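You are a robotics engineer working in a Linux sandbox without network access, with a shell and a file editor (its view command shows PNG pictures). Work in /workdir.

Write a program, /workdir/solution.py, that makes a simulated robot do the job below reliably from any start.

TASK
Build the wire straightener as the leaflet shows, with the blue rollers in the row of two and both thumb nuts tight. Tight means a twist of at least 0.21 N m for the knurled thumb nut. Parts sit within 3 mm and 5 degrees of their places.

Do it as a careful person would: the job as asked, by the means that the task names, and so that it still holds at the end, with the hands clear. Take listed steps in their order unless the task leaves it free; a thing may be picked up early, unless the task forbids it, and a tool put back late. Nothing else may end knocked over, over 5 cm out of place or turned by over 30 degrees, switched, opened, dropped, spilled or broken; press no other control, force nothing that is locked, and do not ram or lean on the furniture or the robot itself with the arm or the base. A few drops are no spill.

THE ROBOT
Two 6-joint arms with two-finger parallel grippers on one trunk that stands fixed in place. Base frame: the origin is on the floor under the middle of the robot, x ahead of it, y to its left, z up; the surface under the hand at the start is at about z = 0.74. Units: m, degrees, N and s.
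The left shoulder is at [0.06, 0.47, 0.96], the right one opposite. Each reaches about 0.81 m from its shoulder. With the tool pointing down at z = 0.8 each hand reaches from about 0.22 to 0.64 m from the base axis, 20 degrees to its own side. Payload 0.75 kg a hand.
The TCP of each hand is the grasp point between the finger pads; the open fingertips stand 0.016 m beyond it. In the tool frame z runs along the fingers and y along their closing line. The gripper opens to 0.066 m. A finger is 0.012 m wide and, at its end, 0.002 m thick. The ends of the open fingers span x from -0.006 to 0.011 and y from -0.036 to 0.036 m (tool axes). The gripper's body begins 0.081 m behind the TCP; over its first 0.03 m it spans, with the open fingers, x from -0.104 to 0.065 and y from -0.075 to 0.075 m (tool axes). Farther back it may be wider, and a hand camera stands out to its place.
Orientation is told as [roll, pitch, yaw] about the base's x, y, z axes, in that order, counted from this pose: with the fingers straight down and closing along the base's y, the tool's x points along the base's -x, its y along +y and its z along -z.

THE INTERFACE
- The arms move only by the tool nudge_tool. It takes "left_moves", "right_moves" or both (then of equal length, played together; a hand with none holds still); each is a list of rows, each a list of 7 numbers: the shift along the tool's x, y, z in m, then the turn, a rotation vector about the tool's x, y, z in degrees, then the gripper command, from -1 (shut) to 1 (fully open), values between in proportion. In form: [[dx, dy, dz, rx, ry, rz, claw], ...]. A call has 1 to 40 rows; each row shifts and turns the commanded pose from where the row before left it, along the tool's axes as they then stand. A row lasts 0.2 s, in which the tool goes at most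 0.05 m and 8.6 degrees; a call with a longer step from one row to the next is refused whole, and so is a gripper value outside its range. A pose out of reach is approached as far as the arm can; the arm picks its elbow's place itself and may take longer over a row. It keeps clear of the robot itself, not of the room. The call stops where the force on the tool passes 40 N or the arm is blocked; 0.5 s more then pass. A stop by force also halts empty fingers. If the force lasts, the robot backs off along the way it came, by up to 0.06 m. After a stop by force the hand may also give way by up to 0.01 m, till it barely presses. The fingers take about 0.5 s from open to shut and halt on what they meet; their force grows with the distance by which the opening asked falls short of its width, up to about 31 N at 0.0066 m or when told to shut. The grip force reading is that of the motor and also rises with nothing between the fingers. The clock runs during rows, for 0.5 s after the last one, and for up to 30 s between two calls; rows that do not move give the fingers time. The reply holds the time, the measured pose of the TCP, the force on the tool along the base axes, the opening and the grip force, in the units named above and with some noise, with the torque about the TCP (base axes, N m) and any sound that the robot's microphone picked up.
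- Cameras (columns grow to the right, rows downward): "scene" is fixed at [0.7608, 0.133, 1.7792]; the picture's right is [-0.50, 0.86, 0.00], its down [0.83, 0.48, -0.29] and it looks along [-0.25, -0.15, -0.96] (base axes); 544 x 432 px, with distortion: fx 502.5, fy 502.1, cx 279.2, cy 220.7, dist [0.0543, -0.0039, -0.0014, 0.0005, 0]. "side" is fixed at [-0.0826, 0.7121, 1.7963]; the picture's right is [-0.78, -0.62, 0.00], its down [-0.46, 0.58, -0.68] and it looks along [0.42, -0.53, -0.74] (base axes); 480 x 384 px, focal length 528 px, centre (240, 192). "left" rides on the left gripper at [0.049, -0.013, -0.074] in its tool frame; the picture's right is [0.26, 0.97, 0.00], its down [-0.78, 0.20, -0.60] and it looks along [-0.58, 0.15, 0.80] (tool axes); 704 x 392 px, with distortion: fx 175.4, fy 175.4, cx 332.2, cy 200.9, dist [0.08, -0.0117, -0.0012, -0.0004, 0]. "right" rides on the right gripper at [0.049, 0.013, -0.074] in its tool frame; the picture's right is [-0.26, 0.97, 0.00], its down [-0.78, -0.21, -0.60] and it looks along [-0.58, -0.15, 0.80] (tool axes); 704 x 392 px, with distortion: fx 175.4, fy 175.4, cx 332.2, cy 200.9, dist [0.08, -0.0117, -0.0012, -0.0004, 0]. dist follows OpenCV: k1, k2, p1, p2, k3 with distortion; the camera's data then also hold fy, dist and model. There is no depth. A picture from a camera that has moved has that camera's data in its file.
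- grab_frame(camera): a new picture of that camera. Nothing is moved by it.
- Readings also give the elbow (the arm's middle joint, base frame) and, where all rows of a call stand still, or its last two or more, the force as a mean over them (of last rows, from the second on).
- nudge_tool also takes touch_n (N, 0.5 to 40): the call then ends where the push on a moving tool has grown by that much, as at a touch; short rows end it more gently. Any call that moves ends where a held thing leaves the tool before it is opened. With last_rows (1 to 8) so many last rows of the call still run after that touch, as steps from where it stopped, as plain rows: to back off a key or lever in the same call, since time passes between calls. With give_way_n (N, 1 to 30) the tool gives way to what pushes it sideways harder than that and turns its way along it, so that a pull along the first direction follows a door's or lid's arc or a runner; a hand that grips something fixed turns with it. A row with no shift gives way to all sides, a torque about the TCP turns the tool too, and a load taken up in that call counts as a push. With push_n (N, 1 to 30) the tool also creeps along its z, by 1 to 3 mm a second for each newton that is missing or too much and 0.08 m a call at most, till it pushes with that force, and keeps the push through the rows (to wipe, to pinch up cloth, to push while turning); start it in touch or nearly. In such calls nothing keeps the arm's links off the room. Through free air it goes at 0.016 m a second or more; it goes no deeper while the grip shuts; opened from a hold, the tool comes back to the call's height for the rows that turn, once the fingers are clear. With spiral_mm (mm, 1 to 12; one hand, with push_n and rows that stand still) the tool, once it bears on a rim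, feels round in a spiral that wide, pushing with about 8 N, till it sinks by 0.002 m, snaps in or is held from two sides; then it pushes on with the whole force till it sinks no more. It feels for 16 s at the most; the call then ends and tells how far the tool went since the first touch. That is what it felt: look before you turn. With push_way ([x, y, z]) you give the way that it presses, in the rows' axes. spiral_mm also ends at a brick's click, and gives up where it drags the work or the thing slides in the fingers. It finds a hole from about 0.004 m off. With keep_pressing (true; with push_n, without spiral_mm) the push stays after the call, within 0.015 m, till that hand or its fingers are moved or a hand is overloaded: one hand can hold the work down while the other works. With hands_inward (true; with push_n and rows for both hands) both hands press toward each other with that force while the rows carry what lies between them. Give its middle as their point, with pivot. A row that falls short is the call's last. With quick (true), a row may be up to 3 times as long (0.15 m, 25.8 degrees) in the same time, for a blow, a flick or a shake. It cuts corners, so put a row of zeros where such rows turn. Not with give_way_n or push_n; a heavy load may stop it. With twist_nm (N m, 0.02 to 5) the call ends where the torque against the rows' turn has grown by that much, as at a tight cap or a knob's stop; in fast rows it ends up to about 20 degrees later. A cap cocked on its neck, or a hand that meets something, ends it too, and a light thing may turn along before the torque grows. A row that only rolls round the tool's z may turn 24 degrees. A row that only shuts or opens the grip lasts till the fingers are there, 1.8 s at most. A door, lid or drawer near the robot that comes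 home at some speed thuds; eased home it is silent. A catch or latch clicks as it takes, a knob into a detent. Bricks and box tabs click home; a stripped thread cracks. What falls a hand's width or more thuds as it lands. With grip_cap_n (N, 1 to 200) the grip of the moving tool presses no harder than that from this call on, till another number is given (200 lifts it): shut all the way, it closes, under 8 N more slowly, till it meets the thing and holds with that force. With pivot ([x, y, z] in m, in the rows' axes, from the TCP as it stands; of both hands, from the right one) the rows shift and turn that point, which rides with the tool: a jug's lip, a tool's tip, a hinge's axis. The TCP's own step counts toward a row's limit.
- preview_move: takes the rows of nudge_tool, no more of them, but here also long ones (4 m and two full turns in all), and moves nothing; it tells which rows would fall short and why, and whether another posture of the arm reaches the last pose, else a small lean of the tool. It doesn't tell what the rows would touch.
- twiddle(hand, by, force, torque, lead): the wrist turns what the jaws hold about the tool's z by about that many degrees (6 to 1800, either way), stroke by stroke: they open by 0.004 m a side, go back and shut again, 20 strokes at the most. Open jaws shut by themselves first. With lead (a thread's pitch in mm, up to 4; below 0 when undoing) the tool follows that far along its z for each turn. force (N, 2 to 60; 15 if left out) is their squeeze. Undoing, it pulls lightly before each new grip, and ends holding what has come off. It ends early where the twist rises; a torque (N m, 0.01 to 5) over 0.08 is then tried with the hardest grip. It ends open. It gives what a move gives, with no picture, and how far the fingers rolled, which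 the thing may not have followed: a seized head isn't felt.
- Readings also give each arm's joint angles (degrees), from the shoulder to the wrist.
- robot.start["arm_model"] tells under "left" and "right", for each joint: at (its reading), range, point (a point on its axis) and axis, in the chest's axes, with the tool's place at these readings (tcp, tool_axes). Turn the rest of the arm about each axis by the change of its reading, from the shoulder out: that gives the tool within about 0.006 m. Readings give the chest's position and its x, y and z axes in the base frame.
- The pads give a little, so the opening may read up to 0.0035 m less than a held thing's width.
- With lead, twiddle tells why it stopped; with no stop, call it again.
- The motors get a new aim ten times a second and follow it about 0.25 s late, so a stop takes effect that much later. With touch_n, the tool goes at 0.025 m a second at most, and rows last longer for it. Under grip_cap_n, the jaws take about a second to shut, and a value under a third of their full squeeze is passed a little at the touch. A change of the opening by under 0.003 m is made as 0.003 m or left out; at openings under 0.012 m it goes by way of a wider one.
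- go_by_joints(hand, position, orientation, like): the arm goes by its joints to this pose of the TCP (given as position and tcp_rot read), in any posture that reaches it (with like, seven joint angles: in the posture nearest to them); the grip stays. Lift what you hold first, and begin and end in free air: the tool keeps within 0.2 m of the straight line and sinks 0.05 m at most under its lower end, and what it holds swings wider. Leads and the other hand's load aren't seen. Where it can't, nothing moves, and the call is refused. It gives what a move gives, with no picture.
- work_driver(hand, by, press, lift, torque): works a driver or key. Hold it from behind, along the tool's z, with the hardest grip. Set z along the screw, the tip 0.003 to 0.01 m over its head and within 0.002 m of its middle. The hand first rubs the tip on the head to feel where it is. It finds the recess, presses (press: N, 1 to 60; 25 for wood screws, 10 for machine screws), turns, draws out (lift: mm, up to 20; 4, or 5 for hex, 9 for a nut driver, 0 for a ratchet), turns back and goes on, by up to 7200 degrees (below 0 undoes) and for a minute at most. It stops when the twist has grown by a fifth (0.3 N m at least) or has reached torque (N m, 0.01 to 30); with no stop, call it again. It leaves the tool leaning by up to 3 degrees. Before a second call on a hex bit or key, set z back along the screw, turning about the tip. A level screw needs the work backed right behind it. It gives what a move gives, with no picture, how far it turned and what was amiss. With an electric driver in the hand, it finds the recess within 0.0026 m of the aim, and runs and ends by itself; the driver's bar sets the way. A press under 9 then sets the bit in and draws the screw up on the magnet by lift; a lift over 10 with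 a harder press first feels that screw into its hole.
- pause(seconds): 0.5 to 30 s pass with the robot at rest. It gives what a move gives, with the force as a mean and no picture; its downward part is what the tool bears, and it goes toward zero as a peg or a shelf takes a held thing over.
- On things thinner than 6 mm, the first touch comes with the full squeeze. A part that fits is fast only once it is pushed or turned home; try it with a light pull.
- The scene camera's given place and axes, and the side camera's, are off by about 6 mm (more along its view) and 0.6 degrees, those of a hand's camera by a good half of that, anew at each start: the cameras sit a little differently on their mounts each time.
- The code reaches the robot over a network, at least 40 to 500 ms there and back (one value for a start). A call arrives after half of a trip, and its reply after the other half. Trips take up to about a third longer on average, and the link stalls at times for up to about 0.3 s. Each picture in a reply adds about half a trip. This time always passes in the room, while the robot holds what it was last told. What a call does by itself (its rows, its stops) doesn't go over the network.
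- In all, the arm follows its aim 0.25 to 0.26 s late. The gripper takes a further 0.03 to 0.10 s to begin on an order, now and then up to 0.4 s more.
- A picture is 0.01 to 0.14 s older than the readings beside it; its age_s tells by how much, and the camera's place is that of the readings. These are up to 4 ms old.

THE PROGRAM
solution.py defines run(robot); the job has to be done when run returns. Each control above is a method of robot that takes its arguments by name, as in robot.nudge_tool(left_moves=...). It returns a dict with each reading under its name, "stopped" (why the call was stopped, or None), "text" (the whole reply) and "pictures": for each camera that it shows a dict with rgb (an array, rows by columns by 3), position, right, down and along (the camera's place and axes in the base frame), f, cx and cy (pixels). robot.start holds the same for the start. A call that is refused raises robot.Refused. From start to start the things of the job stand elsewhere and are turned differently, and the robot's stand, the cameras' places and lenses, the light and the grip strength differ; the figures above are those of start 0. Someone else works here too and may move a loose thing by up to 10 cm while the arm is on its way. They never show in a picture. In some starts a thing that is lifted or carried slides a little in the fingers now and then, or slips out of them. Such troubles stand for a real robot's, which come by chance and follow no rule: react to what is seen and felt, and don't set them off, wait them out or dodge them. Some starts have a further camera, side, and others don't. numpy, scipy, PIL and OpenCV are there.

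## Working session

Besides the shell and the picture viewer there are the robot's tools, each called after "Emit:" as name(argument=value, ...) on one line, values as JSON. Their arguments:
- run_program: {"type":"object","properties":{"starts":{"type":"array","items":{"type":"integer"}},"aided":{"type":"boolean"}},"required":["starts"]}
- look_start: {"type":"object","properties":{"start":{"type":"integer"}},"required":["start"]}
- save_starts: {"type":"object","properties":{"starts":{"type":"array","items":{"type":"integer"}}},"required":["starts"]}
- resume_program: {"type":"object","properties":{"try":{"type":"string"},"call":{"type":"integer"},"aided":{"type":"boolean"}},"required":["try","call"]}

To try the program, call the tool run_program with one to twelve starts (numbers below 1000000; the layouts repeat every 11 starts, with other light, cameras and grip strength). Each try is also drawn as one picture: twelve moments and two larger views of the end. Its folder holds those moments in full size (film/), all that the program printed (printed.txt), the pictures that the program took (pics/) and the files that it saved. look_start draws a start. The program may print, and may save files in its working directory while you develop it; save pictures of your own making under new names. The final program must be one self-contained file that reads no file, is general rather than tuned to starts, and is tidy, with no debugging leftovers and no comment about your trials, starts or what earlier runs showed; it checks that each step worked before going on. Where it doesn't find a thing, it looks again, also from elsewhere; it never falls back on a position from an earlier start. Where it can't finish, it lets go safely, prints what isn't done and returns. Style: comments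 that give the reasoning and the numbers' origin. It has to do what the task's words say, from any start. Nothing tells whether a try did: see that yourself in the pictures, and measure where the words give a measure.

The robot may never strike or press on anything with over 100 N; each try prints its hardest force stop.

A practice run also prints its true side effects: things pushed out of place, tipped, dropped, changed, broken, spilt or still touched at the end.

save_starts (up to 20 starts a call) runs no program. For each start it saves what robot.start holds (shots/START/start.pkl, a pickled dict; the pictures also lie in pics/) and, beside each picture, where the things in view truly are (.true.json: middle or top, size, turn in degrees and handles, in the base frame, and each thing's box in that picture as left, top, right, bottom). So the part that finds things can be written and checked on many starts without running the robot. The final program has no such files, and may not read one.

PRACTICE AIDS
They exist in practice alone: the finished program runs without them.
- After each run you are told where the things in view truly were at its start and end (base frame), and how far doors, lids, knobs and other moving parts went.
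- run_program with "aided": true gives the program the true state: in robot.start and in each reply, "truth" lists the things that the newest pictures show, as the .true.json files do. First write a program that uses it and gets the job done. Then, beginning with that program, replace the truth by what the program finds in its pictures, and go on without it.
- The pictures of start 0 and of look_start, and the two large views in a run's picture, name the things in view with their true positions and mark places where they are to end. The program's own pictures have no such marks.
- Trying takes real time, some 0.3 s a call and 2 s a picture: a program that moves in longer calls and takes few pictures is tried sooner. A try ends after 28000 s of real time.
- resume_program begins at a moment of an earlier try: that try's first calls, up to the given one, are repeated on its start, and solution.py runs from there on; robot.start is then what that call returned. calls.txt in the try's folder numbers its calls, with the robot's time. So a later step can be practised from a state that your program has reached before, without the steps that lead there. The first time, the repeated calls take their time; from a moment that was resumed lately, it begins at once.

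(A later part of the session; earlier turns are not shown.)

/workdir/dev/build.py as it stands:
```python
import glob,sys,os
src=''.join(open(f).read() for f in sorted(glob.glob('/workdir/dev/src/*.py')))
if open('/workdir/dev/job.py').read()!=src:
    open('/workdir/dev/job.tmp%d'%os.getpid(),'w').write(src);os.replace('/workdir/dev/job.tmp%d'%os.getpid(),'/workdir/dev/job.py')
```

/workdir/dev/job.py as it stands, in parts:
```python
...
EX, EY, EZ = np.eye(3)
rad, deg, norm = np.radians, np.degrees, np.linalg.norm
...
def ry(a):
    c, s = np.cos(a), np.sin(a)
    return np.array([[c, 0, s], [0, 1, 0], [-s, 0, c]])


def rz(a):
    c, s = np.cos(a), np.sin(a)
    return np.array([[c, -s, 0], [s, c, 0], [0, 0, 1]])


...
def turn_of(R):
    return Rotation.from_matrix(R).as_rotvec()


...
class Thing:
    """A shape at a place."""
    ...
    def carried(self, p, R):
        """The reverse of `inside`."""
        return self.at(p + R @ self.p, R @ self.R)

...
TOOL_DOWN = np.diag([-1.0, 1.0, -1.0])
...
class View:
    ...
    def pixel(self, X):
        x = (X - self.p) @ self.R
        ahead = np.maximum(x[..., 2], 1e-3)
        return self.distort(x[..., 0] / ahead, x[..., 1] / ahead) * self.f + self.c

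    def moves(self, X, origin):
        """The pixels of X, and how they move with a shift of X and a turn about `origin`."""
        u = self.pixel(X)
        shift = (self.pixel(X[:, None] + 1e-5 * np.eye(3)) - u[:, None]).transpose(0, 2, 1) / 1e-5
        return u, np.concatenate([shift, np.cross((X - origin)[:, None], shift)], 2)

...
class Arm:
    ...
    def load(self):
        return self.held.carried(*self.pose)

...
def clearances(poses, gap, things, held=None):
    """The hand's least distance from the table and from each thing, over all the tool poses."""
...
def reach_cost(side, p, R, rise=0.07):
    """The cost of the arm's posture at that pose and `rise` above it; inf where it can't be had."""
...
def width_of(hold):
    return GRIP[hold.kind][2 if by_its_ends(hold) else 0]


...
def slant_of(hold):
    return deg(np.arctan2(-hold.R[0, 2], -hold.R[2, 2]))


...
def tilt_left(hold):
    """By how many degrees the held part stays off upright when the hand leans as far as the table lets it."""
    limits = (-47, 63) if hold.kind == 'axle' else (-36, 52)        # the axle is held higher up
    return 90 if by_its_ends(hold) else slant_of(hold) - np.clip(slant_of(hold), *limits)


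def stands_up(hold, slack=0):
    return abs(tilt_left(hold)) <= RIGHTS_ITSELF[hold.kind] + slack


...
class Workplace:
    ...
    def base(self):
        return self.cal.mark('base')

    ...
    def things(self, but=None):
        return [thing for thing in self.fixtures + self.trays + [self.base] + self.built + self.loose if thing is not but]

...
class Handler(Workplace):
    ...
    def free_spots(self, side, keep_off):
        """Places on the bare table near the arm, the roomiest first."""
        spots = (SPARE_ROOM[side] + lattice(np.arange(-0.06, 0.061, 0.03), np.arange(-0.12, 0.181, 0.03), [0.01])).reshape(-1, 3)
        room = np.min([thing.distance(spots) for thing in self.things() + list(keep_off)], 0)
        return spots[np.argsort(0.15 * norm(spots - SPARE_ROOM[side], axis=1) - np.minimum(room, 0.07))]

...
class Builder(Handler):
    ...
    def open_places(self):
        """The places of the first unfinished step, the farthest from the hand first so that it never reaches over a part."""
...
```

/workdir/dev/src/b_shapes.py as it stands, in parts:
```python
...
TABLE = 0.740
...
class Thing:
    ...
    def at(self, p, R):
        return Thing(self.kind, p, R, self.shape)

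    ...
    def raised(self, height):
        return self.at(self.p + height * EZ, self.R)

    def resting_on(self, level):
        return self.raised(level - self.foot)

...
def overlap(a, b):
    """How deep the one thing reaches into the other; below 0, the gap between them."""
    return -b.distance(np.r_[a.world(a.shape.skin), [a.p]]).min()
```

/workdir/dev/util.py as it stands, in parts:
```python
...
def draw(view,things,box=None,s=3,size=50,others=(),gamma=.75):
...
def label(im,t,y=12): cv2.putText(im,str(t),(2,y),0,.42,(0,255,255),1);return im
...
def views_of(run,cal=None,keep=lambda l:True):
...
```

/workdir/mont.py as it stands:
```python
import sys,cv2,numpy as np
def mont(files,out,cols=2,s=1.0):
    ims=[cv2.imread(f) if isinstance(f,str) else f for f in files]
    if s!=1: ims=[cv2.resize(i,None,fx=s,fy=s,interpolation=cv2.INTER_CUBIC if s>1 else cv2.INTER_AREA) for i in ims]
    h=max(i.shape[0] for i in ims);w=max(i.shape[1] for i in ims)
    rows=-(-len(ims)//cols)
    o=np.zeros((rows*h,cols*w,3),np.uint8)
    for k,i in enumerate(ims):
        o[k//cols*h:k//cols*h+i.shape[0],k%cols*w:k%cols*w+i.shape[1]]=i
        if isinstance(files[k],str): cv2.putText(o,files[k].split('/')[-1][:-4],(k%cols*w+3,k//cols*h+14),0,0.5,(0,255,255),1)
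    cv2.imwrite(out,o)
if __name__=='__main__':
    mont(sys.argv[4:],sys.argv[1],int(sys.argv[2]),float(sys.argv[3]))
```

```bash
cd /workdir; grep -v ' sight \| part \|!!\|towing\|== cp' runs/024_start34/notes.txt | awk '$1>520 && $1<=1500' | cut -c1-130 | grep -v ' peck \| hover \| hold \| gripped ' | head -90; ls runs/024_start34/pics | sed -n '1,400p' | awk -F_ '$1>=238 && $1<=345' | grep png | tr '\n' ' '
```

```text
550 t927 plan axle [ 268.1 -143.1  765.9] 97 False 18.13 right -105 False
559 t947 seated axle [-0.1 -0.4 -0.4] 0.48 0.31 -0.29
565 t953 seated axle [-0.3  0.1  6.3] 0.32 0.08 -0.08
665 t1100 plan axle [346.5 -90.9 766. ] 97 False 19.81 right -180 False
674 t1118 seated axle [-0.3 -0.1 -0.2] 0.11 0.31 -0.34
680 t1124 seated axle [-0.1  0.1  0.3] 0.33 0.09 -0.09
780 t1271 plan axle [ 290.  -192.7  764.9] 110 False 16.88 right 75 False
789 t1287 seated axle [-0.2 -0.3 -0. ] 0.24 0.32 -0.28
795 t1293 seated axle [-0.1  0.2  9. ] 0.84 0.09 -0.06
895 t1442 plan axle [ 299.2 -122.   767. ] 104 False 18.84 right -90 False
904 t1458 seated axle [-0.4 -0.5 -0.7] 0.44 0.28 -0.26
910 t1464 seated axle [-0.3 -0.2 10.6] 0.56 0.08 -0.06
1010 t1608 plan axle [347.8 -90.2 767.1] 104 False 5.39 left -47 True
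1019 t1624 seated axle [-0.1 -0.7 -0.8] 0.53 0.38 -0.29
1019 t1624 plan bush [624.7 243.5 767.7] 0.60 True 1.13 left 36 True
1022 t1633 again bush [613.4 243.7 767.5] [-11.3   0.1  -0.2] 0.60 0.12 -0.00
1042 t1654 again bush [562.6 197.8 768.6] [-0.5  1.5  0.8] 0.69 0.83 0.60
1042 t1654 again bush [624.9 350.9 768. ] [-1.2  1.6  0.4] 0.56 0.74 0.74
1042 t1654 again bush [515.9 226.4 768.1] [-1.4  1.1  0.4] 0.36 0.73 0.66
1042 t1654 plan bush [626.2 349.3 767.7] 0.40 True 1.14 left 36 True
1044 t1658 again bush [624.3 350.7 768.6] [-1.8  1.4  0.9] 0.44 0.73 0.81
1061 t1689 down [ 0.4 -0.   0.2]
1065 t1693 seated bush [-0.  -0.1 -0.1] 0.47 0.77 0.84
1065 t1693 plan bush [563.2 196.3 767.8] 0.83 True 1.07 left 24 True
1067 t1697 again bush [562.1 198.3 768.5] [-1.   2.   0.8] 0.80 0.81 0.66
1082 t1722 down [ 0.5 -0.1  2.3]
1083 t1724 down [ 0.8 -0.8  1. ]
1087 t1729 seated bush [-0.5  0.2  1.7] 0.88 0.74 0.82
1087 t1729 plan bush [550.  293.5 767.7] 0.39 True 0.63 left 24 True
1089 t1733 again bush [550.4 294.6 768.3] [0.4 1.1 0.6] 0.37 0.80 0.59
1105 t1760 down [ 0.7 -1.7  0.2]
1109 t1765 seated bush [-0.2  0.2  1.3] 0.53 0.76 0.72
1109 t1765 plan bush [517.3 225.2 767.7] 0.51 True 0.58 left 24 True
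1111 t1770 again bush [516.  227.  768.7] [-1.3  1.7  1. ] 0.53 0.84 0.63
1115 t1778 MISS the bush slipped out of the fingers [463.6  47.8 824.5]
1129 t1790 plan bush [495.7 123.5 767.7] 0.62 True 0.52 left 24 True
1131 t1794 again bush [496.  123.9 768.2] [0.2 0.3 0.5] 0.64 0.79 0.66
1152 t1827 down [ 0.3 -0.5  0.4]
1156 t1832 seated bush [-0.8  0.6  1.4] 1.13 0.76 0.82
1156 t1832 plan bush [415.5 370.2 749.7] 0.30 True 0.97 left -20 True
1158 t1836 again bush [414.4 371.6 750.8] [-1.   1.4  1.1] 0.41 0.76 0.67
1173 t1865 down [ 0.3  0.9 -1.3]
1177 t1869 seated bush [ 0.5  1.2 -0.3] 0.63 0.77 0.43
1177 t1869 plan white [ 531.1 -180.9  757.2] 39 False 0.83 right -36 True
1184 t1887 plan white [ 529.6 -180.4  757.1] 38 True 1.02 right 36 True
1186 t1893 again white [ 529.8 -180.4  758.7] [0.2 0.  1.5] 39 0.70 0.49
1203 t1922 down [ 0.9 -0.5 -2.1]
1207 t1927 seated white [ 0.1  0.6 -1.7] 1.54 0.49 0.41
1213 t1935 seated white [-0.9  0.4 -0.2] 0.63 0.55 0.14
1213 t1935 plan white [ 523.  -258.7  766.2] 1.15 True 1.03 right -0.00 True
1215 t1939 again white [ 521.5 -257.8  768. ] [-1.4  1.   1.8] 1.20 0.91 0.78
1226 t1960 down [2.4 2.  7.9]
1227 t1962 down [3.8 3.1 4.5]
1228 t1964 down [4.8 4.  0.8]
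1232 t1968 seated white [ 0.  -0.9  4.7] 1.95 0.68 0.20
1238 t1975 seated white [-0.7 -1.   8.6] 1.28 0.61 0.35
1238 t1975 plan white [ 354.7 -103.6  781.6] 1.28 True 0.01 right -0.00 True
1240 t1978 again white [ 354.7 -104.   781.4] [-0.  -0.3 -0.2] 1.27 0.63 0.11
1260 t2001 plan white [ 538.6 -369.4  766. ] 0.81 True 1.05 right -0.00 True
1262 t2010 again white [ 536.6 -368.5  768.5] [-2.1  0.9  2.4] 0.75 0.90 0.73
1431 t2270 MISS the white roller did not go on [ 355.4 -102.7  773.1]
1434 t2276 aside white [ 338.1 -261.3  747.8] 3.13 0.43
1440 t2282 seated white [0.1 0.6 0.2] 1.53 0.67 0.03
1454 t2294 plan white [ 338.1 -261.3  747.8] 0.00 True 1.12 right -0.00 True
1456 t2298 again white [ 338.9 -260.6  749.3] [0.8 0.6 1.5] 0.13 0.83 0.34
1471 t2321 down [ 1.2  0.8 -0.1]
1475 t2326 seated white [-0.1  0.2 -1.4] 0.21 0.75 -0.13
1475 t2326 plan blue [ 463.4 -196.8  766. ] 0.76 True 1.36 right 12.00 True
1477 t2330 again blue [ 461.3 -197.   766.8] [-2.  -0.3  0.7] 0.71 0.81 0.87
1492 t2356 down [ 0.3 -0.1  0.2]
1496 t2360 seated blue [ 0.5 -0.2  1.2] 1.63 0.75 0.80
1496 t2360 plan blue [ 534.3 -444.3  766.1] 0.91 True 1.64 right -0.00 True
1498 t2367 again blue [ 533.1 -443.2  767.8] [-1.2  1.2  1.8] 1.00 0.90 0.82
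```

```bash
cd /workdir; ls runs/024_start34/pics | head -5; ls runs/024_start34/pics | wc -l; cat dev/util.py; cat dev/se.py | head -50
```

```text
000_left.json
000_left.png
000_right.json
000_right.png
000_scene.json
1008
import os,sys,json,glob,pickle,time
sys.path.insert(0,'/workdir');sys.path.insert(0,'/workdir/dev')
import build
from job import *
from mont import mont
np.set_printoptions(suppress=True,linewidth=200,precision=2)
def picture(png):
    d=json.load(open(png[:-4]+'.json'));d['rgb']=cv2.imread(png)[...,::-1].copy();return d
def draw(view,things,box=None,s=3,size=50,others=(),gamma=.75):
    if box is None:
        u=view.pixel(things[0].p).astype(int);box=(u[0]-size,u[1]-size,u[0]+size,u[1]+size)
    M=np.array([[s,0,-box[0]*s],[0,s,-box[1]*s]],float)
    im=cv2.warpAffine(np.ascontiguousarray(view.rgb[...,::-1]),M,(int((box[2]-box[0])*s),int((box[3]-box[1])*s)),flags=cv2.INTER_CUBIC)
    im=(255*(im/255.)**gamma).astype(np.uint8)
    for t in things:
        X,T=visible_edges(t,view,others)
        for u in (view.pixel(X)-box[:2])*s:
            if 0<=u[0]<im.shape[1]-1 and 0<=u[1]<im.shape[0]-1: im[int(u[1]):int(u[1])+2,int(u[0]):int(u[0])+2]=(255,0,255)
    return im
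def label(im,t,y=12): cv2.putText(im,str(t),(2,y),0,.42,(0,255,255),1);return im
def old_views(run,pkl):
    import core
    old=pickle.load(open(pkl,'rb'))[0];cal=Calibration();cal.x,cal.P=old.x.copy(),old.P.copy();cal.x[[12,40]]+=.001
    L=[l for l in pickle.load(open(f'/workdir/runs/{run}/log.pkl','rb')) if l['kind']=='pic']
    F=sorted(f for f in glob.glob(f'/workdir/runs/{run}/pics/*.png') if not os.path.basename(f).startswith('000'))[-len(L):]
    V=[]
    for l,f in zip(L,F):
        v=View(picture(f),l['side'],l['gap']).place(cal);v.tag,v.name,v.truth=l['tag'],os.path.basename(f)[:3],l['truth'];V.append(v)
    return cal,V
import devjob
from devjob import load
np.set_printoptions(suppress=True,linewidth=200,precision=1)
class Off:
    n=0;t=0
def views_of(run,cal=None,keep=lambda l:True):
    L=pickle.load(open(f'/workdir/runs/{run}/log.pkl','rb'));F=sorted(f for f in glob.glob(f'/workdir/runs/{run}/pics/*.png') if not os.path.basename(f).startswith('000') and f.endswith(('left.png','right.png')));F.sort(key=lambda f:int(os.path.basename(f).split('_')[0]))
    V=[]
    for l,f in zip(L,F[-len(L):]):
        if not keep(l): continue
        c=cal
        if c is None: c=Calibration();c.x=l['x']
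        v=View(picture(f),l['side'],l['gap']).place(c);v.n,v.truth,v.file,v.logged=l['n'],l['truth'],f,l;V.append(v)
    return V
KIND={'steel axle':'axle','flanged bronze bush':'bush','white guide roller':'white','blue guide roller':'blue','straightener base':'base'}
STARTS=[11,1,13,3,26,27,6,29,8,9,10]
from util import *
import re
for run in ('016_start10','016_start29'):
    ns=sorted(int(os.path.basename(f)[2:-4]) for f in glob.glob(f'/workdir/runs/{run}/cp*.pkl'));prev=0
    V={v.n:v for v in views_of(run,keep=lambda l:l['n'] in ns)}
    for n in ns:
        w=load(f'/workdir/runs/{run}/cp{n}.pkl');w.robot=Off;Workplace.note=lambda *a:None
        if len(w.fitted)==prev or n not in V: prev=len(w.fitted);continue
        prev=len(w.fitted);v=V[n];w.arms[v.side].held=None;base=w.sight(v,'base') or w.base;place=w.fitted[-1]
        def q(pl):
            part,high=Builder.on_seat(w,pl,base,[v]);oth=[base]*(pl.kind!='axle')+[p.carried(base.p,base.R) for p in w.fitted if norm(p.p-pl.p)>0]
            return '%s %.2f %.2f h%.1f'%(pl.kind,*quality(part,[v],oth),high*1e3)
        nxt={'axle':'bush','bush':'white' if place.p[1]>0 else 'blue'}.get(place.kind)
        neg=[Thing(nxt,np.r_[place.p[:2],SEATS[nxt][0]])] if nxt else []
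        op=[p for p in Builder.open_places(w) if p.kind==place.kind];neg+=sorted(op,key=lambda p:norm(p.p-place.p))[:1]
        print(q(place),' | NEG ',' , '.join(q(p) for p in neg))
```

```bash
cd /workdir/dev; cat mont.py; cat > t1.py <<'E'
from util import *
run='024_start34'
V=views_of(run,keep=lambda l:l['n'] in (229,245,323,338,340,342,344,367,401,1019))
w=load(f'/workdir/runs/{run}/cp237.pkl')
ims=[]
for v in V:
    h=v.logged['held']
    if h: 
        t=Thing(*h).carried(*v.tool); im=draw(v,[t],s=4,size=45)
        im=np.vstack([im,draw(v,[],box=tuple(np.r_[v.pixel(t.p).astype(int)-45,v.pixel(t.p).astype(int)+45]),s=4)])
    else:
        u=v.pixel(np.array([.38,-.1,.765])).astype(int); im=draw(v,[],box=tuple(np.r_[u-90,u+90]),s=2); im=np.vstack([im,im*0])
    ims.append(label(im,v.n))
cv2.imwrite('/workdir/v/a.png',np.vstack([np.hstack(ims[:5]),np.hstack(ims[5:10])]))
E
python3 t1.py
```

```text
cat: mont.py: No such file or directory
```

View /workdir/v/a.png

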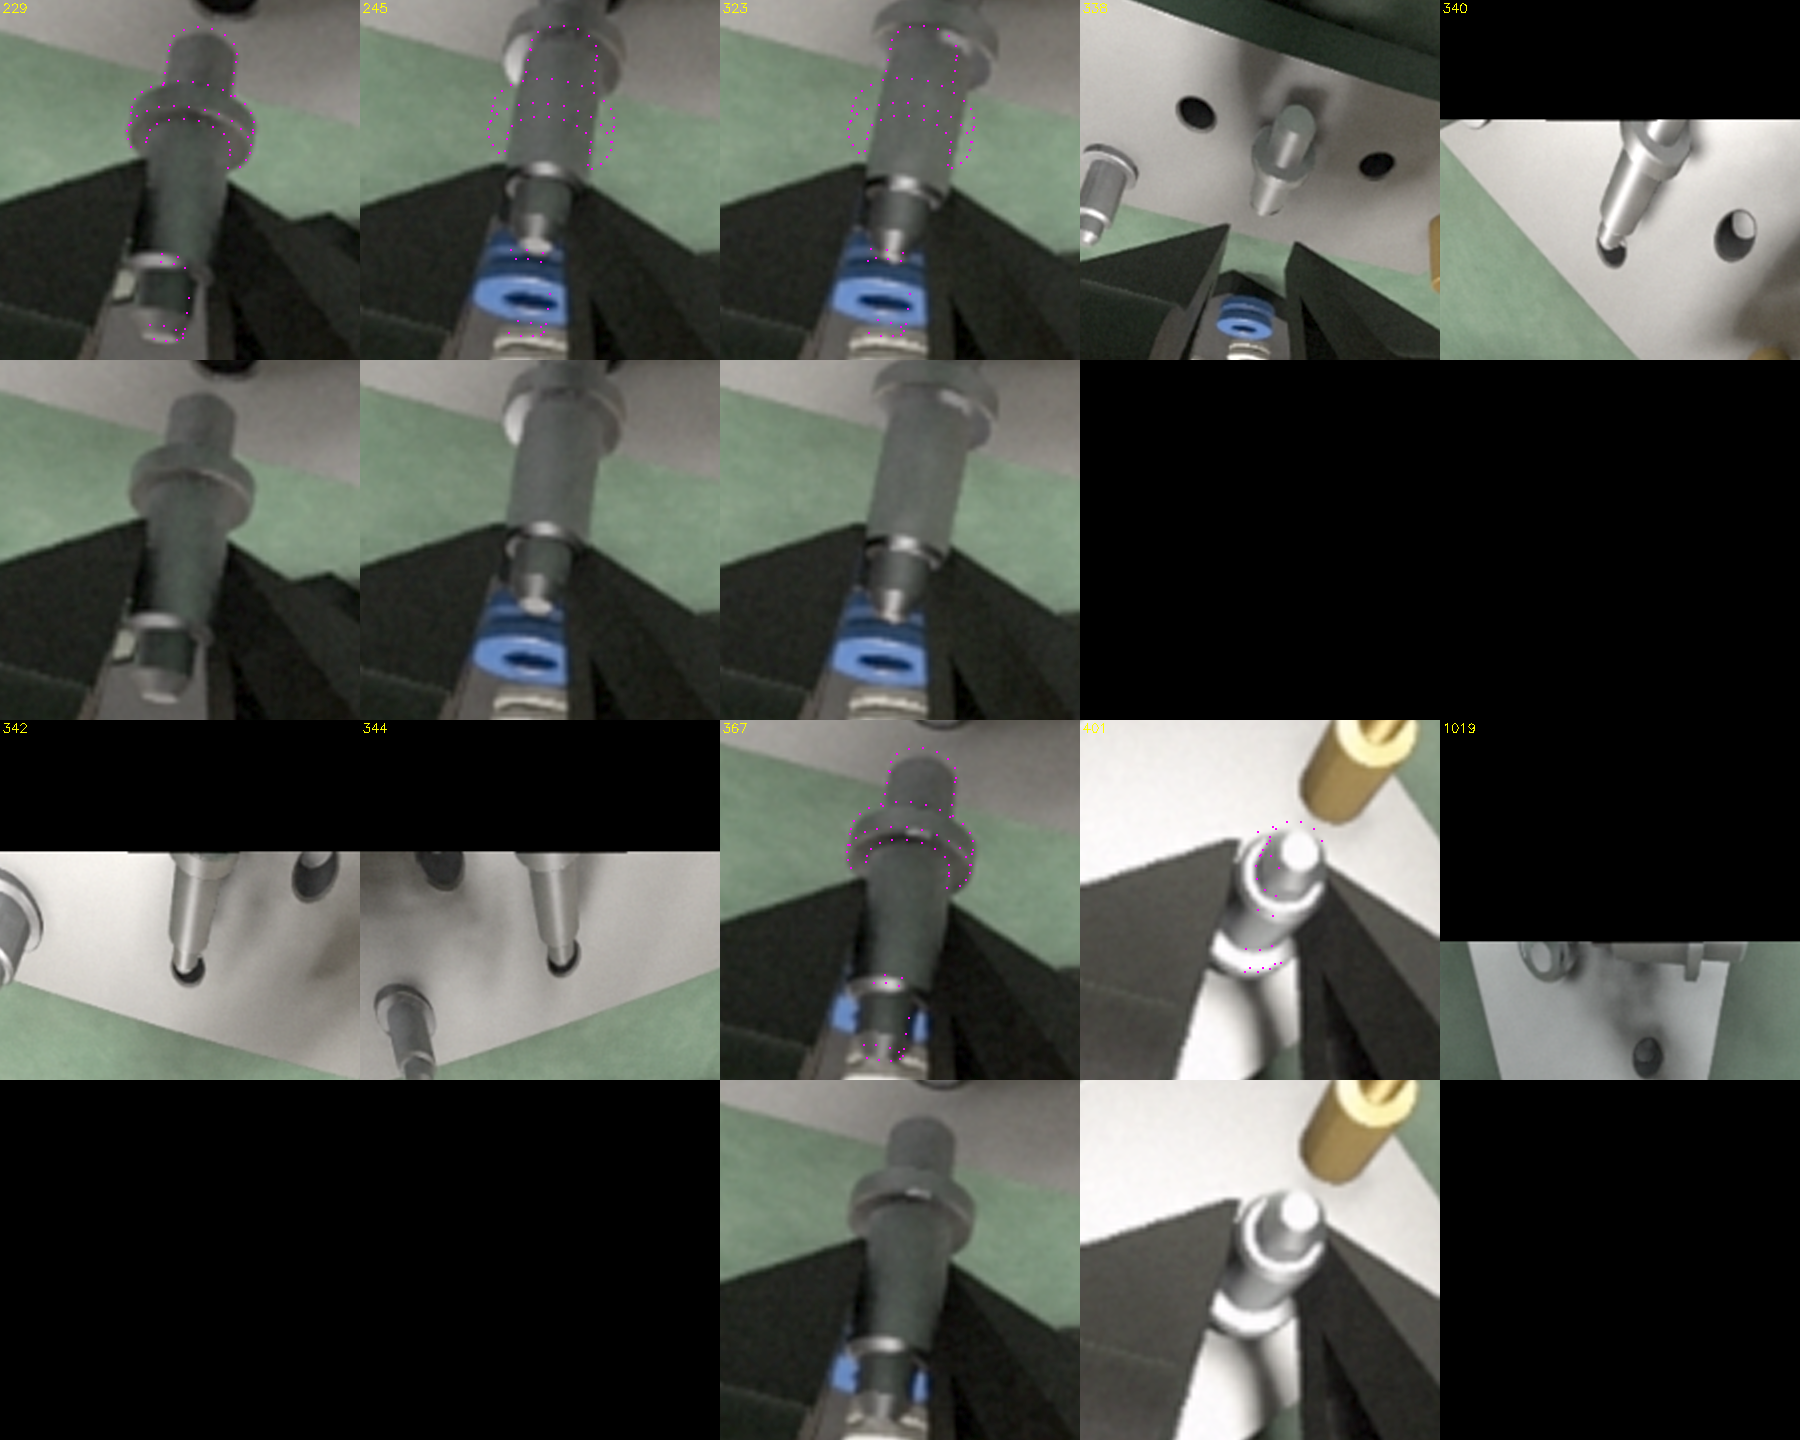

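```bash
cd /workdir; grep -v ' sight \| part \|towing' runs/024_start35/notes.txt | tail -22 | cut -c1-150; echo ======; grep -v ' sight \| part \|towing\|== cp' runs/024_start37/notes.txt | grep -v ' peck \| hover \| hold \| gripped \| down \| again ' | cut -c1-150 | head -70
```

```text
597 t1129 down [ 0.2  0.4 -0.1]
601 t1134 seated blue [0.6 0.5 1.6] 0.95 0.85 0.60
== cp 601 t1134 fitted 15 cpu 69
601 t1134 plan plate [ 587.6 -221.5  770.7] 2.13 True 1.45 right -12.00 True
603 t1138 again plate [ 588.7 -221.7  770.5] [ 1.1 -0.2 -0.2] 2.17 0.94 0.63
607 t1145 gripped 52 [ 0.2  0.7 -3.4]
607 t1145 MISS the top plate lies badly in the fingers [ 346.4 -111.3  785.5]
== cp 607 t1145 fitted 15 cpu 69
STOPPED there is no room to put the top plate down Traceback (most recent call last):
  File "/workdir/dev/devjob.py", line 63, in devrun
    w.build()
    ~~~~~~~^^
  File "/workdir/dev/job.py", line 1887, in build
    self.next_move()
    ~~~~~~~~~~~~~~^^
  File "/workdir/dev/job.py", line 1898, in next_move
    self.put_aside(laden[0])
    ~~~~~~~~~~~~~~^^^^^^^^^^
  File "/workdir/dev/job.py", line 1738, in put_aside
    raise Trouble(f'there is no room to put the {NAME[arm.held.kind]} down')
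job.Trouble: there is no room to put the top plate down

======
3 t7 overview 0.71 0.88 0.88 0.88 0.84
17 t35 plate [ 609.5 -294.9  772.8] 2.41 1.92
76 t117 tow 6.73 left [579.7  52.6 758. ] [ 285. -155.  758.] [328.3 -71.6 758. ] 63 [0.9 0.2 0.1] ['white']
76 t117 plan white [455.5 -41.4 748.1] 0.98 True 7.61 right 12.00 False
85 t170 aside white [ 339.6 -259.3  747.8] 0.68 -0.19
88 t175 tow 5.53 left [579.7  52.6 758. ] [ 285. -155.  758.] [328.3 -71.6 758. ] 63 [0.9 0.2 0.1] []
   !! 109 None left hand out of reach, approached as far as the arm can: row 1 (row 1: the arm would meet the robot's body; short by 0.007 m and 0.0 d
   !! 112 stopped in row 7 (left hand): the arm was blocked; the commanded pose is now the measured one stops so far: 1 | stopped in row 7 (left hand)
114 t222 base 0.79 [334. -57. 758.] 64
135 t266 tow 0.83 left [381.6  25.2 758. ] [285.  25. 758.] [291.6 -68.8 758. ] 94 [0.1 0.2 0.1] []
160 t308 base 0.79 [286. -66. 758.] 92
181 t353 plan axle [645.9 429.  762. ] 0.46 True 0.20 left 24 True
199 t386 seated axle [ 0.2 -0.1  0.3] 1.00 0.45 -0.12
199 t386 plan axle [476.1 439.3 762.1] 0.63 True 0.30 left 24 True
215 t417 seated axle [ 0.3 -0.1 -0.2] 0.74 0.50 -0.16
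215 t417 plan axle [422.6 428.4 762. ] 0.35 True 0.19 left 12.00 True
232 t449 seated axle [ 0.3 -0.1 -0.1] 1.16 0.53 -0.20
232 t449 plan axle [608.5 470.2 747.9] 99 False 3.20 left 63 True
238 t461 plan axle [608.1 470.9 747.9] 98 True 3.20 left 63 True
253 t493 seated axle [ 0.1 -0.3 -0. ] 0.90 0.54 -0.11
257 t504 seated axle [-0.5  0.1 -0.1] 0.36 0.15 -0.13
263 t511 seated axle [ 0.7 -0.1  0.6] 0.23 0.11 -0.08
288 t548 plan axle [273.5  33.3 763.7] 98 False 16.65 left -90 False
298 t573 seated axle [ 0.  -0.1 10. ] 0.08 0.14 -0.11
304 t581 seated axle [ 0.1 -0.4 -0.4] 0.70 0.12 -0.08
354 t656 plan axle [ 347.6 -256.1  761.4] 31 False 0.34 right -36 True
363 t675 seated axle [ 0.  0. 10.] 0.05 0.18 -0.05
369 t682 seated axle [ 0.1 -0.2 -0.1] 0.69 0.11 -0.09
419 t762 plan white [272.6  35.2 776.5] 78 False 9.17 left 75 False
426 t779 plan axle [ 376.8 -292.5  762. ] 0.12 False 0.00 right -0.00 True
436 t798 seated axle [ 0.1 -0.2 10. ] 0.10 0.18 -0.06
442 t805 seated axle [ 0.7 -0.2  0. ] 0.50 0.11 -0.09
492 t881 plan axle [ 312.2 -170.9  763.8] 101 False 16.14 right 90 False
501 t899 seated axle [ 0.1 -0.3 10. ] 0.65 0.16 -0.11
507 t906 seated axle [-0.2 -0.2 -0.7] 0.06 0.12 -0.08
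557 t983 plan axle [ 282.2 -171.5  763.6] 101 False 16.90 right -105 False
566 t1000 seated axle [-0.1 -0.  12. ] 0.15 0.13 -0.07
572 t1007 seated axle [-0.3 -0.2 -0.3] 0.46 0.10 -0.09
672 t1165 plan axle [ 786.5 -198.2  749.4] 106 False inf None None None
681 t1183 seated axle [-0.8  0.1 -0.1] 0.42 0.17 -0.11
687 t1190 seated axle [-0.2 -0.1 -0.3] 0.46 0.11 -0.08
762 t1306 plan axle [316.1  38.5 766.7] 92 False 16.15 left 90 False
772 t1335 seated axle [ 0.4 -0.4 12. ] 0.58 0.16 0.05
778 t1342 seated axle [-0.1 -0.  -0.4] 0.54 0.11 -0.08
878 t1498 plan axle [ 760.1 -200.7  748.4] 94 False inf None None None
887 t1517 seated axle [-0.6  0.  -0.3] 0.14 0.18 -0.09
893 t1524 seated axle [-0.2 -0.3 -0.2] 0.86 0.10 -0.09
STOPPED no further axle was found Traceback (most recent call last):
  File "/workdir/dev/devjob.py", line 63, in devrun
    w.build()
    ~~~~~~~^^
  File "/workdir/dev/job.py", line 1887, in build
    self.next_move()
    ~~~~~~~~~~~~~~^^
  File "/workdir/dev/job.py", line 1908, in next_move
    self.fit(self.open_places()[0])
    ~~~~~~~~^^^^^^^^^^^^^^^^^^^^^^^
  File "/workdir/dev/job.py", line 1934, in fit
    self.search(place.kind)
    ~~~~~~~~~~~^^^^^^^^^^^^
  File "/workdir/dev/job.py", line 1604, in search
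    raise Trouble(f'no further {NAME[kind]} was found')
job.Trouble: no further axle was found
```

```bash
cd /workdir; cat dev/src/f_room.py
```

```text
# ============================================================================ room for the hand

PAD = np.array([0.003, 0, 0.012])       # the middle of the pads' ends, in the tool frame
PLATFORM = Thing('platform', [-0.015, 0, 0.833])
NEAREST_X = 0.235                       # nearer than this the robot keeps a low hand off its platform


def body_points():
    """The underside and flanks of the gripper's rail, camera and camera mount."""
    blocks = [(-.03, .03, .08, -.081), (.03, .065, .03, -.081), (-.104, -.03, .028, -.081),
              (-.03, .035, .085, -.11), (-.115, .065, .03, -.125), (-.05, .05, .045, -.19)]
    return np.concatenate([lattice(np.linspace(x0, x1, 2 + int((x1 - x0) / 0.014)),
                                   np.linspace(-y, y, 2 + int(y / 0.007)), [z]).reshape(-1, 3) for x0, x1, y, z in blocks])


BODY = body_points()


@lru_cache(None)
def hand_points(gap_mm):
    """Points on the hand, and the margin that each is to keep: none at the tips, 6 mm at the body."""
    points = [BODY]
    for side in (-1, 1):
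        corners = finger(gap_mm / 1000, side)
        for a, b, count in zip(corners, corners[1:], (6, 5, 4, 3)):
            rings = a + (b - a) * np.arange(count)[:, None, None] / count
            points += [(rings[:, :2] * (1 - t) + rings[:, 2:] * t).reshape(-1, 3) for t in np.linspace(0, 1, 4)]
    points = np.concatenate(points)
    return points, np.clip((0.01 - points[:, 2]) * 0.066, 0, 0.006)


def clearances(poses, gap, things, held=None):
    """The hand's least distance from the table and from each thing, over all the tool poses."""
    points, margins = hand_points(round(gap * 1000))
    if held:
        skin = held.world(held.shape.skin[::3])
        points, margins = np.r_[points, skin], np.r_[margins, np.zeros(len(skin))]
    X = np.concatenate([points @ R.T + p for p, R in poses])
    margins = np.tile(margins, len(poses))
    least = [(X[:, 2] - margins).min() - TABLE]
    for thing in things:
        low, high = thing.bounds
        near = ((X > low - 0.02) & (X < high + 0.02)).all(1)
        least.append((thing.distance(X[near]) - margins[near]).min(initial=0.02) if near.any() else 0.02)
    return np.array(least)


def reach_cost(side, p, R, rise=0.07):
    """The cost of the arm's posture at that pose and `rise` above it; inf where it can't be had."""
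    if p[0] < NEAREST_X or R[2, 2] > -0.4:
        return np.inf
    q = joints_for(side, p, R)
    room = min(leeway(q), leeway(joints_for(side, p + rise * EZ, R)))
    return np.inf if room < 2 else max(0, 1 - room / 22) ** 2 + 0.1 * q[3] ** 2 + 0.05 * q[5] ** 2


Stance = namedtuple('Stance', 'cost spin p R', defaults=(np.inf, None, None, None))
ANY_SPIN = rad(np.arange(0, 360, 15))


def stance(side, hold, part, gap, things, spins=None, carrying=False):
    """The best tool pose from which `hold` has the part where it is, coming straight down.

    `spins` are the turns about the part's axis that make no difference.
    """
    options, tips = [], np.concatenate([finger(gap, s)[0] for s in (-1, 1)])
    for spin in spins if spins is not None else [0] if part.kind == 'plate' else ANY_SPIN:
        R = part.R @ rz(spin) @ hold.R.T
        p = part.p - R @ hold.p
        if R[2, 2] < -0.4 and abs(R[2, 1]) < 0.55:
            # Take a low part a little higher rather than put the fingertips into what it lies on.
            floor = TABLE if part.kind == 'plate' else max(part.foot, TABLE)
            lift = 0 if carrying else max(0, floor + 0.001 - (tips @ R[2] + p[2]).min())
            cost = reach_cost(side, p, R, min(0.07, 0.85 - p[2])) + (lift / 0.004) ** 2 + 6 * R[2, 1] ** 2
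            if lift < 0.0035 and cost < np.inf:
                options.append(Stance(cost, spin, p + lift * EZ, R))
    best = Stance()
    things = [thing for thing in things if norm(thing.p - part.p) < thing.shape.radius + 0.25]
    for option in sorted(options):
        if option.cost > best.cost:
            break
        room = clearances([(option.p + z * EZ, option.R) for z in (0, 0.012, 0.03)], gap, things)
        cost = option.cost + 2 * (np.maximum(1 - room / 0.007, 0) ** 2).sum() if room.min() > 0 else np.inf
        if cost < best.cost:
            best = option._replace(cost=cost)
    return best


# ============================================================================ ways to hold a part

# The diameter where the pads go, how far above the part's middle that is, and its length.
GRIP = {'axle': (0.012, 0.0065, 0.045), 'bush': (0.016, 0.003, 0.02), 'white': (0.036, -0.001, 0.016),
        'blue': (0.036, -0.001, 0.016), 'nut': (0.028, -0.001, 0.015), 'plate': (0.052, 0.0015, None),
        'post': (0.015, 0.012, None)}
# A part let go at up to this tilt falls back on its foot: about half the angle at which it topples.
RIGHTS_ITSELF = {'axle': 2, 'bush': 26, 'white': 40, 'blue': 40, 'nut': 20, 'plate': 2}


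def across(kind, slant, along=0.0, spin=0.0, skew=0.0):
    """The part between the pads, its axis `slant` degrees off the fingers; above 0 the camera is low.

    With a `skew` it is not square to the pads, and turns as they close.
    """
    R = ry(rad(slant)) @ rx(rad(skew)) @ TOOL_DOWN
    height = GRIP[kind][1] + 0.002 * (kind == 'axle' and abs(slant) > 100)      # keep off the collar
    height -= 0.0015 * (kind == 'plate' and skew != 0)                          # the higher finger has to catch it too
    # A nut has to lie near the axis of the wrist that turns it.
    p = PAD * [0.4 if kind == 'nut' else 1, 1, 1] - R[:, 2] * height + R[:, 0] * along
    return Thing(kind, p, R @ rz(spin))


@lru_cache(None)
def holds(kind, skewed):
    """The ways to take a part. The skewed ones let the hand lean out farther, toward a far one."""
    if kind == 'plate':
        return [across(kind, slant, along, spin, skew) for slant in (0, 12, 24, -12) for along in (0, 0.015, -0.015, 0.03, -0.03)
                for spin in (0, np.pi) for skew in ((5, -5, 10, -10) if skewed else (0,))]
    slants = (0, 12, 24, 36, 48, 63, 75, 90, 105, 115, 125, 135, 145, -20, -36, -47, -60, -75, -90, -105, -115, -125, -135, -145)
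    if skewed:
        return [across(kind, slant, skew=skew) for slant in slants if abs(slant) > 40 for skew in (20, -20, 40, -40)]
    return [across(kind, slant) for slant in slants] + [Thing(kind, PAD, rx(rad(a))) for a in (90, -90)]


def by_its_ends(hold):
    return abs(hold.R[1, 2]) > 0.7


def width_of(hold):
    return GRIP[hold.kind][2 if by_its_ends(hold) else 0]


def skew_of(hold):
    return 0 if by_its_ends(hold) else abs(deg(np.arcsin(hold.R[1, 2])))


def opening_for(hold):
    """5 mm of room on each side, and more for a part that lies askew."""
    return width_of(hold) + 0.01 + 0.0004 * skew_of(hold) * (hold.kind != 'plate')


def slant_of(hold):
    return deg(np.arctan2(-hold.R[0, 2], -hold.R[2, 2]))


def head_up(hold):
    """A roller has no foot: count that face as its top which is turned to the wrist."""
    return hold.flipped() if hold.kind in SYMMETRIC and hold.R[2, 2] > 0 else hold


def tilt_left(hold):
    """By how many degrees the held part stays off upright when the hand leans as far as the table lets it."""
    limits = (-47, 63) if hold.kind == 'axle' else (-36, 52)        # the axle is held higher up
    return 90 if by_its_ends(hold) else slant_of(hold) - np.clip(slant_of(hold), *limits)


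def stands_up(hold, slack=0):
    return abs(tilt_left(hold)) <= RIGHTS_ITSELF[hold.kind] + slack


def detour_cost(hold):
    """The cost of putting the part down, standing or else lying, to take it anew."""
    if stands_up(hold):
        return 6 + 2 * (tilt_left(hold) / RIGHTS_ITSELF[hold.kind]) ** 2
    return 14 + 2 * by_its_ends(hold) + abs(abs(slant_of(hold)) - 90) / 45 if abs(slant_of(hold)) > 55 or by_its_ends(hold) else np.inf


def squeezed(hold):
    """The hold once the pads have centred the part and turned it to fit between them."""
    axis = hold.R[:, 1 if hold.kind == 'plate' else 2]
    fitting = axis * [0, 1, 0] if hold.kind == 'plate' or by_its_ends(hold) else axis * [1, 0, 1]
    return head_up(hold.at(hold.p * [1, 0, 1], turn_onto(axis, unit(fitting)) @ hold.R))


# ============================================================================ towing the base

# Pulled by a post, the base follows like a trailer. Its friction alone would give a wheelbase of
# 0.14 m; the grip on the post stiffens that to about 0.19 m.
WHEELBASE = 0.19


def towed(back, ways):
    """The direction from the pulled post to the other one, at each point of each way."""
    rear, backs = ways[:, 0] + WHEELBASE * back, []
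    for point in ways.transpose(1, 0, 2):
        backs.append(unit(rear - point))
        rear = point + WHEELBASE * backs[-1]
    return np.stack(backs, 1)


def awkwardness(middle, axis):
    """Three measures of a base's place: all 0 where the right hand reaches its posts upright, the
    left one its holes at a slight lean, and it is off the robot's platform; above 1 that is in doubt."""
    def farthest(side, half):
        return np.maximum(*[norm((middle + s * half * axis - SHOULDER[side])[..., :2], axis=-1) for s in (-1, 1)])

    return np.maximum([(farthest('right', 0.094) - 0.54) / 0.038, (farthest('left', 0.056) - 0.62) / 0.08,
                       (0.29 - middle[..., 0] + 0.094 * abs(axis[..., 0])) / 0.035], 0)
```

```bash
cd /workdir/dev; cat > t2.py <<'E'
from util import *
w=load('/workdir/runs/024_start35/cp607.pkl');w.robot=Off
a=w.arms['right'];h=a.held
print(h.p*1e3,slant_of(h),deg(turn_of(h.R@TOOL_DOWN.T)),tilt_left(h),stands_up(h,4))
place=w.open_places()[0];seat=place.carried(w.base.p,w.base.R)
R=seat.R@h.R.T;p=seat.raised(.002).p-R@h.p
print(p*1e3,reach_cost('right',p,R),[t.kind for t in w.things()],clearances([(p+z*EZ,R) for z in (0,.012,.03)],width_of(h)+.006,w.things())*1e3)
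for spot in w.free_spots('right',())[:6]:
    part=Thing('plate',spot,rz(np.pi/2)).resting_on(TABLE)
    righted=h.at(h.p,ry(-rad(tilt_left(h)))@h.R)
    R=part.R@righted.R.T;p=part.raised(.003).p-R@righted.p
    print(spot*1e3,reach_cost('right',p,R),clearances([(p,R)],.06,w.things()).min()*1e3,max(max(overlap(part,t),overlap(t,part)) for t in w.things())*1e3)
M=pickle.load(open('/workdir/runs/024_start35/moves.pkl','rb'))
for m in M[-6:]: print(deg(m['error']).round(2),m['ways'],deg(m['q']))
E
python3 t2.py; sed -n 1,204p src/b_shapes.py
```

```text
[ 2.9  0.  10.1] -11.985095761127866 [  0. -12.   0.] 0.0 True
[ 349.8 -107.7  796.7] 0.0002900544576121866 ['platform', 'leaflet', 'cloth', 'tray', 'tray', 'base', 'axle', 'axle', 'axle', 'axle', 'axle', 'bush', 'bush', 'bush', 'bush', 'bush', 'white', 'white', 'white', 'blue', 'blue', 'nut', 'nut'] [39.7 20.  20.  20.  20.  20.  20.  19.7 20.  19.9  8.  20.  17.9 20.  18.8  6.2 20.  20.  -1.1 20.   9.7  8.  20.  20. ]
[ 340. -290.  750.] 0.03039790533838574 -1.8125376920449243 6.000000000000005
[ 310. -290.  750.] 0.026209034659670106 -1.8125376920449243 6.000000000000005
[ 340. -320.  750.] 0.034656946637836666 -1.8125376920449243 -9.006731377304844
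[ 310. -320.  750.] 0.03028655797313147 -1.8125376920449243 1.569028705126728
[ 280. -290.  750.] 0.022328575924097656 -1.8125376920449243 6.000000000000005
[ 340. -260.  750.] 0.02683448163559554 -1.8125376920449243 6.000000000000005
[-0.  -0.1  0.2  0.  -0.3 -0.3] [ 0.2 -1.  -1.  -1.   1.   1. ] [39.9 31.6 99.1 23.3 53.  66.2]
[-0.  -0.1  0.   0.   0.1 -0.1] [-0.1 -1.  -1.  -1.   1.   1. ] [39.9 28.  98.6 22.4 56.5 68.1]
[-0.1 -0.3 -0.1 -0.1  0.3 -0.1] [-1.  1. -1. -1.  1.  1.] [ 20.9  56.8  45.3  11.3  75.2 104.8]
[ 0.1 -0.7  0.9 -0.1 -0.1  0.1] [ 0.1  1.   1.   1.  -1.  -1. ] [ 21.3  59.7  46.3  10.3  71.1 105.4]
[ 0.  -0.1 -0.4 -0.1  0.2  0.1] [-0.8  1.  -1.   1.   1.  -1. ] [ 21.3  59.7  46.3  10.3  71.1 105.4]
[ 0.   0.4 -0.1  0.1 -0.   0.1] [-0.6  1.   1.   1.  -1.  -1. ] [ 21.3  59.7  46.3  10.3  71.1 105.4]
# ============================================================================ the things

class Shape:
    """A solid of upright cylinders (x, y, foot, top, radius) and boxes (half x, half y, foot, top).

    `holes` (x, y, foot, top, radius) only add their rims to the edges that a camera may see.
    """

    def __init__(self, rounds=(), boxes=(), holes=(), step=0.002, top_only=False):
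        self.rounds, self.boxes, self.holes, self.step = rounds, boxes, holes, step
        rows = []                   # point, tangent, and the side from which it shows (0: any)
        for x, y, foot, top, r in rounds:
            rows += self.rim(x, y, foot, r, 0) + self.rim(x, y, top, r, 0)
        for a, b, foot, top in boxes:
            for z in (top,) if top_only else (foot, top):
                for s in (-1, 1):
                    rows += self.stroke([-a, s * b, z], [a, s * b, z]) + self.stroke([s * a, -b, z], [s * a, b, z])
        self.skin = np.array([row[:3] for row in rows])
        for x, y, foot, top, r in holes:
            rows += self.rim(x, y, foot, r, -1) + self.rim(x, y, top, r, 1)
        self.fixed = np.array(rows)
        self.radius = norm(self.skin, axis=1).max()

    def rim(self, x, y, z, r, side):
        count = max(12, int(2 * np.pi * r / self.step))
        return [np.r_[e * r + [x, y, z], -e[1], e[0], 0, side] for e in heading(np.arange(count) * 2 * np.pi / count)]

    def stroke(self, a, b):
        way = np.subtract(b, a)
        count = max(1, round(norm(way) / self.step))
        return [np.r_[a + way * (k + 0.5) / count, unit(way), 0] for k in range(count)]

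    def edges(self, eye):
        """Points and tangents of the edges and outlines that show from `eye` (own frame)."""
        rows = [self.fixed[self.fixed[:, 6] * (eye[2] - self.fixed[:, 2]) >= 0, :6]]
        for x, y, foot, top, r in self.rounds:
            away = np.hypot(eye[0] - x, eye[1] - y)
            if away > 1.2 * r:
                count = max(1, round((top - foot) / self.step))
                limbs = np.zeros((2, count, 6))
                sides = np.arctan2(eye[1] - y, eye[0] - x) + np.arccos(r / away) * np.array([[-1], [1]])
                limbs[..., :3] = heading(sides) * r + [x, y, 0]
                limbs[..., 2], limbs[..., 5] = foot + (top - foot) * (np.arange(count) + 0.5) / count, 1
                rows.append(limbs.reshape(-1, 6))
        rows = np.concatenate(rows)
        rows = rows[self.depth(eye, rows[:, :3] - eye, shrink=0.0002) > 1]
        return rows[:, :3], rows[:, 3:]

    def depth(self, eye, rays, shrink=0.0):
        """How many ray lengths from `eye` each ray enters the solid; inf for a miss."""
        depths = np.full(rays.shape[:-1], np.inf)
        # Only rays through the ball around the shape can hit it.
        aimed = (rays @ eye) ** 2 >= (eye @ eye - (self.radius + 0.004) ** 2) * np.einsum('...i,...i', rays, rays)
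        if not aimed.any():
            return depths
        dx, dy, dz = rays[aimed].T + 1e-12

        def slab(start, way, low, high):
            a, b = (low + shrink - start) / way, (high - shrink - start) / way
            return np.minimum(a, b), np.maximum(a, b)

        def both(a, b):
            return np.maximum(a[0], b[0]), np.minimum(a[1], b[1])

        spans = []
        if self.boxes:
            a, b, foot, top = np.transpose(self.boxes)[..., None]
            spans.append(both(both(slab(eye[0], dx, -a, a), slab(eye[1], dy, -b, b)), slab(eye[2], dz, foot, top)))
        if self.rounds:
            x, y, foot, top, r = np.transpose(self.rounds)[..., None]
            x, y, flat = x - eye[0], y - eye[1], dx * dx + dy * dy
            middle = (x * dx + y * dy) / flat
            half = np.sqrt(np.maximum(middle ** 2 - (x * x + y * y - (r - shrink) ** 2) / flat, 0))
            spans.append(both((middle - half, middle + half), slab(eye[2], dz, foot, top)))
        enter, leave = np.concatenate(spans, 1)
        depths[aimed] = np.where((enter < leave) & (enter > 0), enter, np.inf).min(0)
        return depths

    def distance(self, X):
        """Distance of the points X (own frame) from the solid, below 0 inside."""
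        nearest, (x, y, z) = np.inf, np.moveaxis(X, -1, 0)
        rounds = ((np.hypot(x - x0, y - y0) - r, np.maximum(foot - z, z - top)) for x0, y0, foot, top, r in self.rounds)
        boxes = ((abs(x) - a, abs(y) - b, np.maximum(foot - z, z - top)) for a, b, foot, top in self.boxes)
        for beyond in map(np.array, itertools.chain(rounds, boxes)):
            nearest = np.minimum(nearest, np.sqrt((np.maximum(beyond, 0) ** 2).sum(0)) + np.minimum(beyond.max(0), 0))
        return nearest


def turned(steps, bore=None):
    """A lathe part about its middle, from (length, diameter) steps in mm, foot first."""
    heights = np.cumsum([0] + [length for length, _ in steps]) / 1000
    heights -= heights[-1] / 2
    rounds = [(0, 0, heights[k], heights[k + 1], d / 2000) for k, (_, d) in enumerate(steps)]
    return Shape(rounds, holes=[(0, 0, heights[0], heights[-1], bore / 2000)] if bore else [])


# All sizes were measured in the hand cameras' pictures and between the fingers. The turned parts'
# edges are chamfered, so they look about 0.3 mm smaller all round than they are.
TABLE = 0.740
DECK = 0.758                        # the top of the two trays, and of the base
HOLES = np.array([(-.056, .015, 0), (0, .015, 0), (.056, .015, 0), (-.028, -.015, 0), (.028, -.015, 0)])
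POSTS = np.array([(-.094, 0, 0), (.094, 0, 0)])
PLATE_ON_BATTENS = 0.7703
SHOULDER_OF_POST, TOP_OF_POST = 0.0245, 0.0415
ROLLER = turned([(5.3, 35.6), (5, 28), (5.3, 35.6)], bore=16)
SHAPES = {
    'axle': turned([(11.8, 10), (3.8, 17.7), (19.8, 12), (8.6, 6.6)]),
    'bush': turned([(2.6, 21.3), (16.6, 15.7)], bore=12.4),
    'white': ROLLER,
    'blue': ROLLER,
    'nut': turned([(5.9, 15.8), (8.7, 27.6)], bore=8.5),
    'plate': Shape(boxes=[(.108, .026, -.003, .003)], step=0.003,
                   holes=[(x, y, -.003, .003, .005) for x, y, _ in np.r_[HOLES, POSTS]]),
    'base': Shape([(x, y, *size) for x, y, _ in POSTS
                   for size in ((0, SHOULDER_OF_POST, .0075), (SHOULDER_OF_POST, TOP_OF_POST, .004))],
                  [(.108, .038, TABLE - DECK, 0)], [(x, y, TABLE - DECK, 0, .006) for x, y, _ in HOLES],
                  step=0.003, top_only=True),
    'post': Shape([(0, 0, 0, SHOULDER_OF_POST, .0075), (0, 0, SHOULDER_OF_POST, TOP_OF_POST, .004)]),
    'tray': Shape(boxes=[(.1, .13, TABLE - DECK, 0)], step=0.006),
    'platform': Shape(boxes=[(.2, .7, -.2, 0)], step=0.1),
    'leaflet': Shape(boxes=[(.002, .21, 0, .3)], step=0.02),
}
NAME = {'axle': 'axle', 'bush': 'bush', 'white': 'white roller', 'blue': 'blue roller', 'plate': 'top plate', 'nut': 'thumb nut'}


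class Thing:
    """A shape at a place."""

    def __init__(self, kind, p, R=np.eye(3), shape=None):
        self.kind, self.p, self.R, self.shape = kind, np.array(p, float), R, shape or SHAPES[kind]
        self.score = 1.0                # how well pictures have borne it out
        self.sure = False               # needs no closer look

    def at(self, p, R):
        return Thing(self.kind, p, R, self.shape)

    def nudged(self, x):
        """Shifted by x[:3] and turned about its origin by x[3:], both along the base axes."""
        return self.at(self.p + x[:3], turn(x[3:]) @ self.R)

    def scored(self, score):
        self.score = score
        return self

    def flipped(self):
        return self.at(self.p, self.R @ rx(np.pi))

    def own(self, X):
        return (X - self.p) @ self.R

    def world(self, X):
        return X @ self.R.T + self.p

    def distance(self, X):
        return self.shape.distance(self.own(X))

    def near(self, X, margin):
        """Which of the points X lie within `margin` of the thing."""
        low, high = self.bounds
        near = ((X > low - margin) & (X < high + margin)).all(-1)
        near[near] = self.distance(X[near]) < margin
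        return near

    def depth(self, eye, rays):
        return self.shape.depth(self.own(eye), rays @ self.R)

    def inside(self, p, R):
        """The same thing, told in the frame p, R."""
        return self.at((self.p - p) @ R, R.T @ self.R)

    def carried(self, p, R):
        """The reverse of `inside`."""
        return self.at(p + R @ self.p, R @ self.R)

    @cached_property
    def bounds(self):
        skin = self.world(self.shape.skin)
        return skin.min(0), skin.max(0)

    @property
    def foot(self):
        return self.bounds[0][2]

    def raised(self, height):
        return self.at(self.p + height * EZ, self.R)

    def resting_on(self, level):
        return self.raised(level - self.foot)

    @property
    def upright(self):
        """Standing on one of its ends."""
        return abs(self.R[2, 2]) > 0.997

    @property
    def tilt(self):
        return angle_between(self.R[:, 2], EZ)


def overlap(a, b):
    """How deep the one thing reaches into the other; below 0, the gap between them."""
    return -b.distance(np.r_[a.world(a.shape.skin), [a.p]]).min()
```

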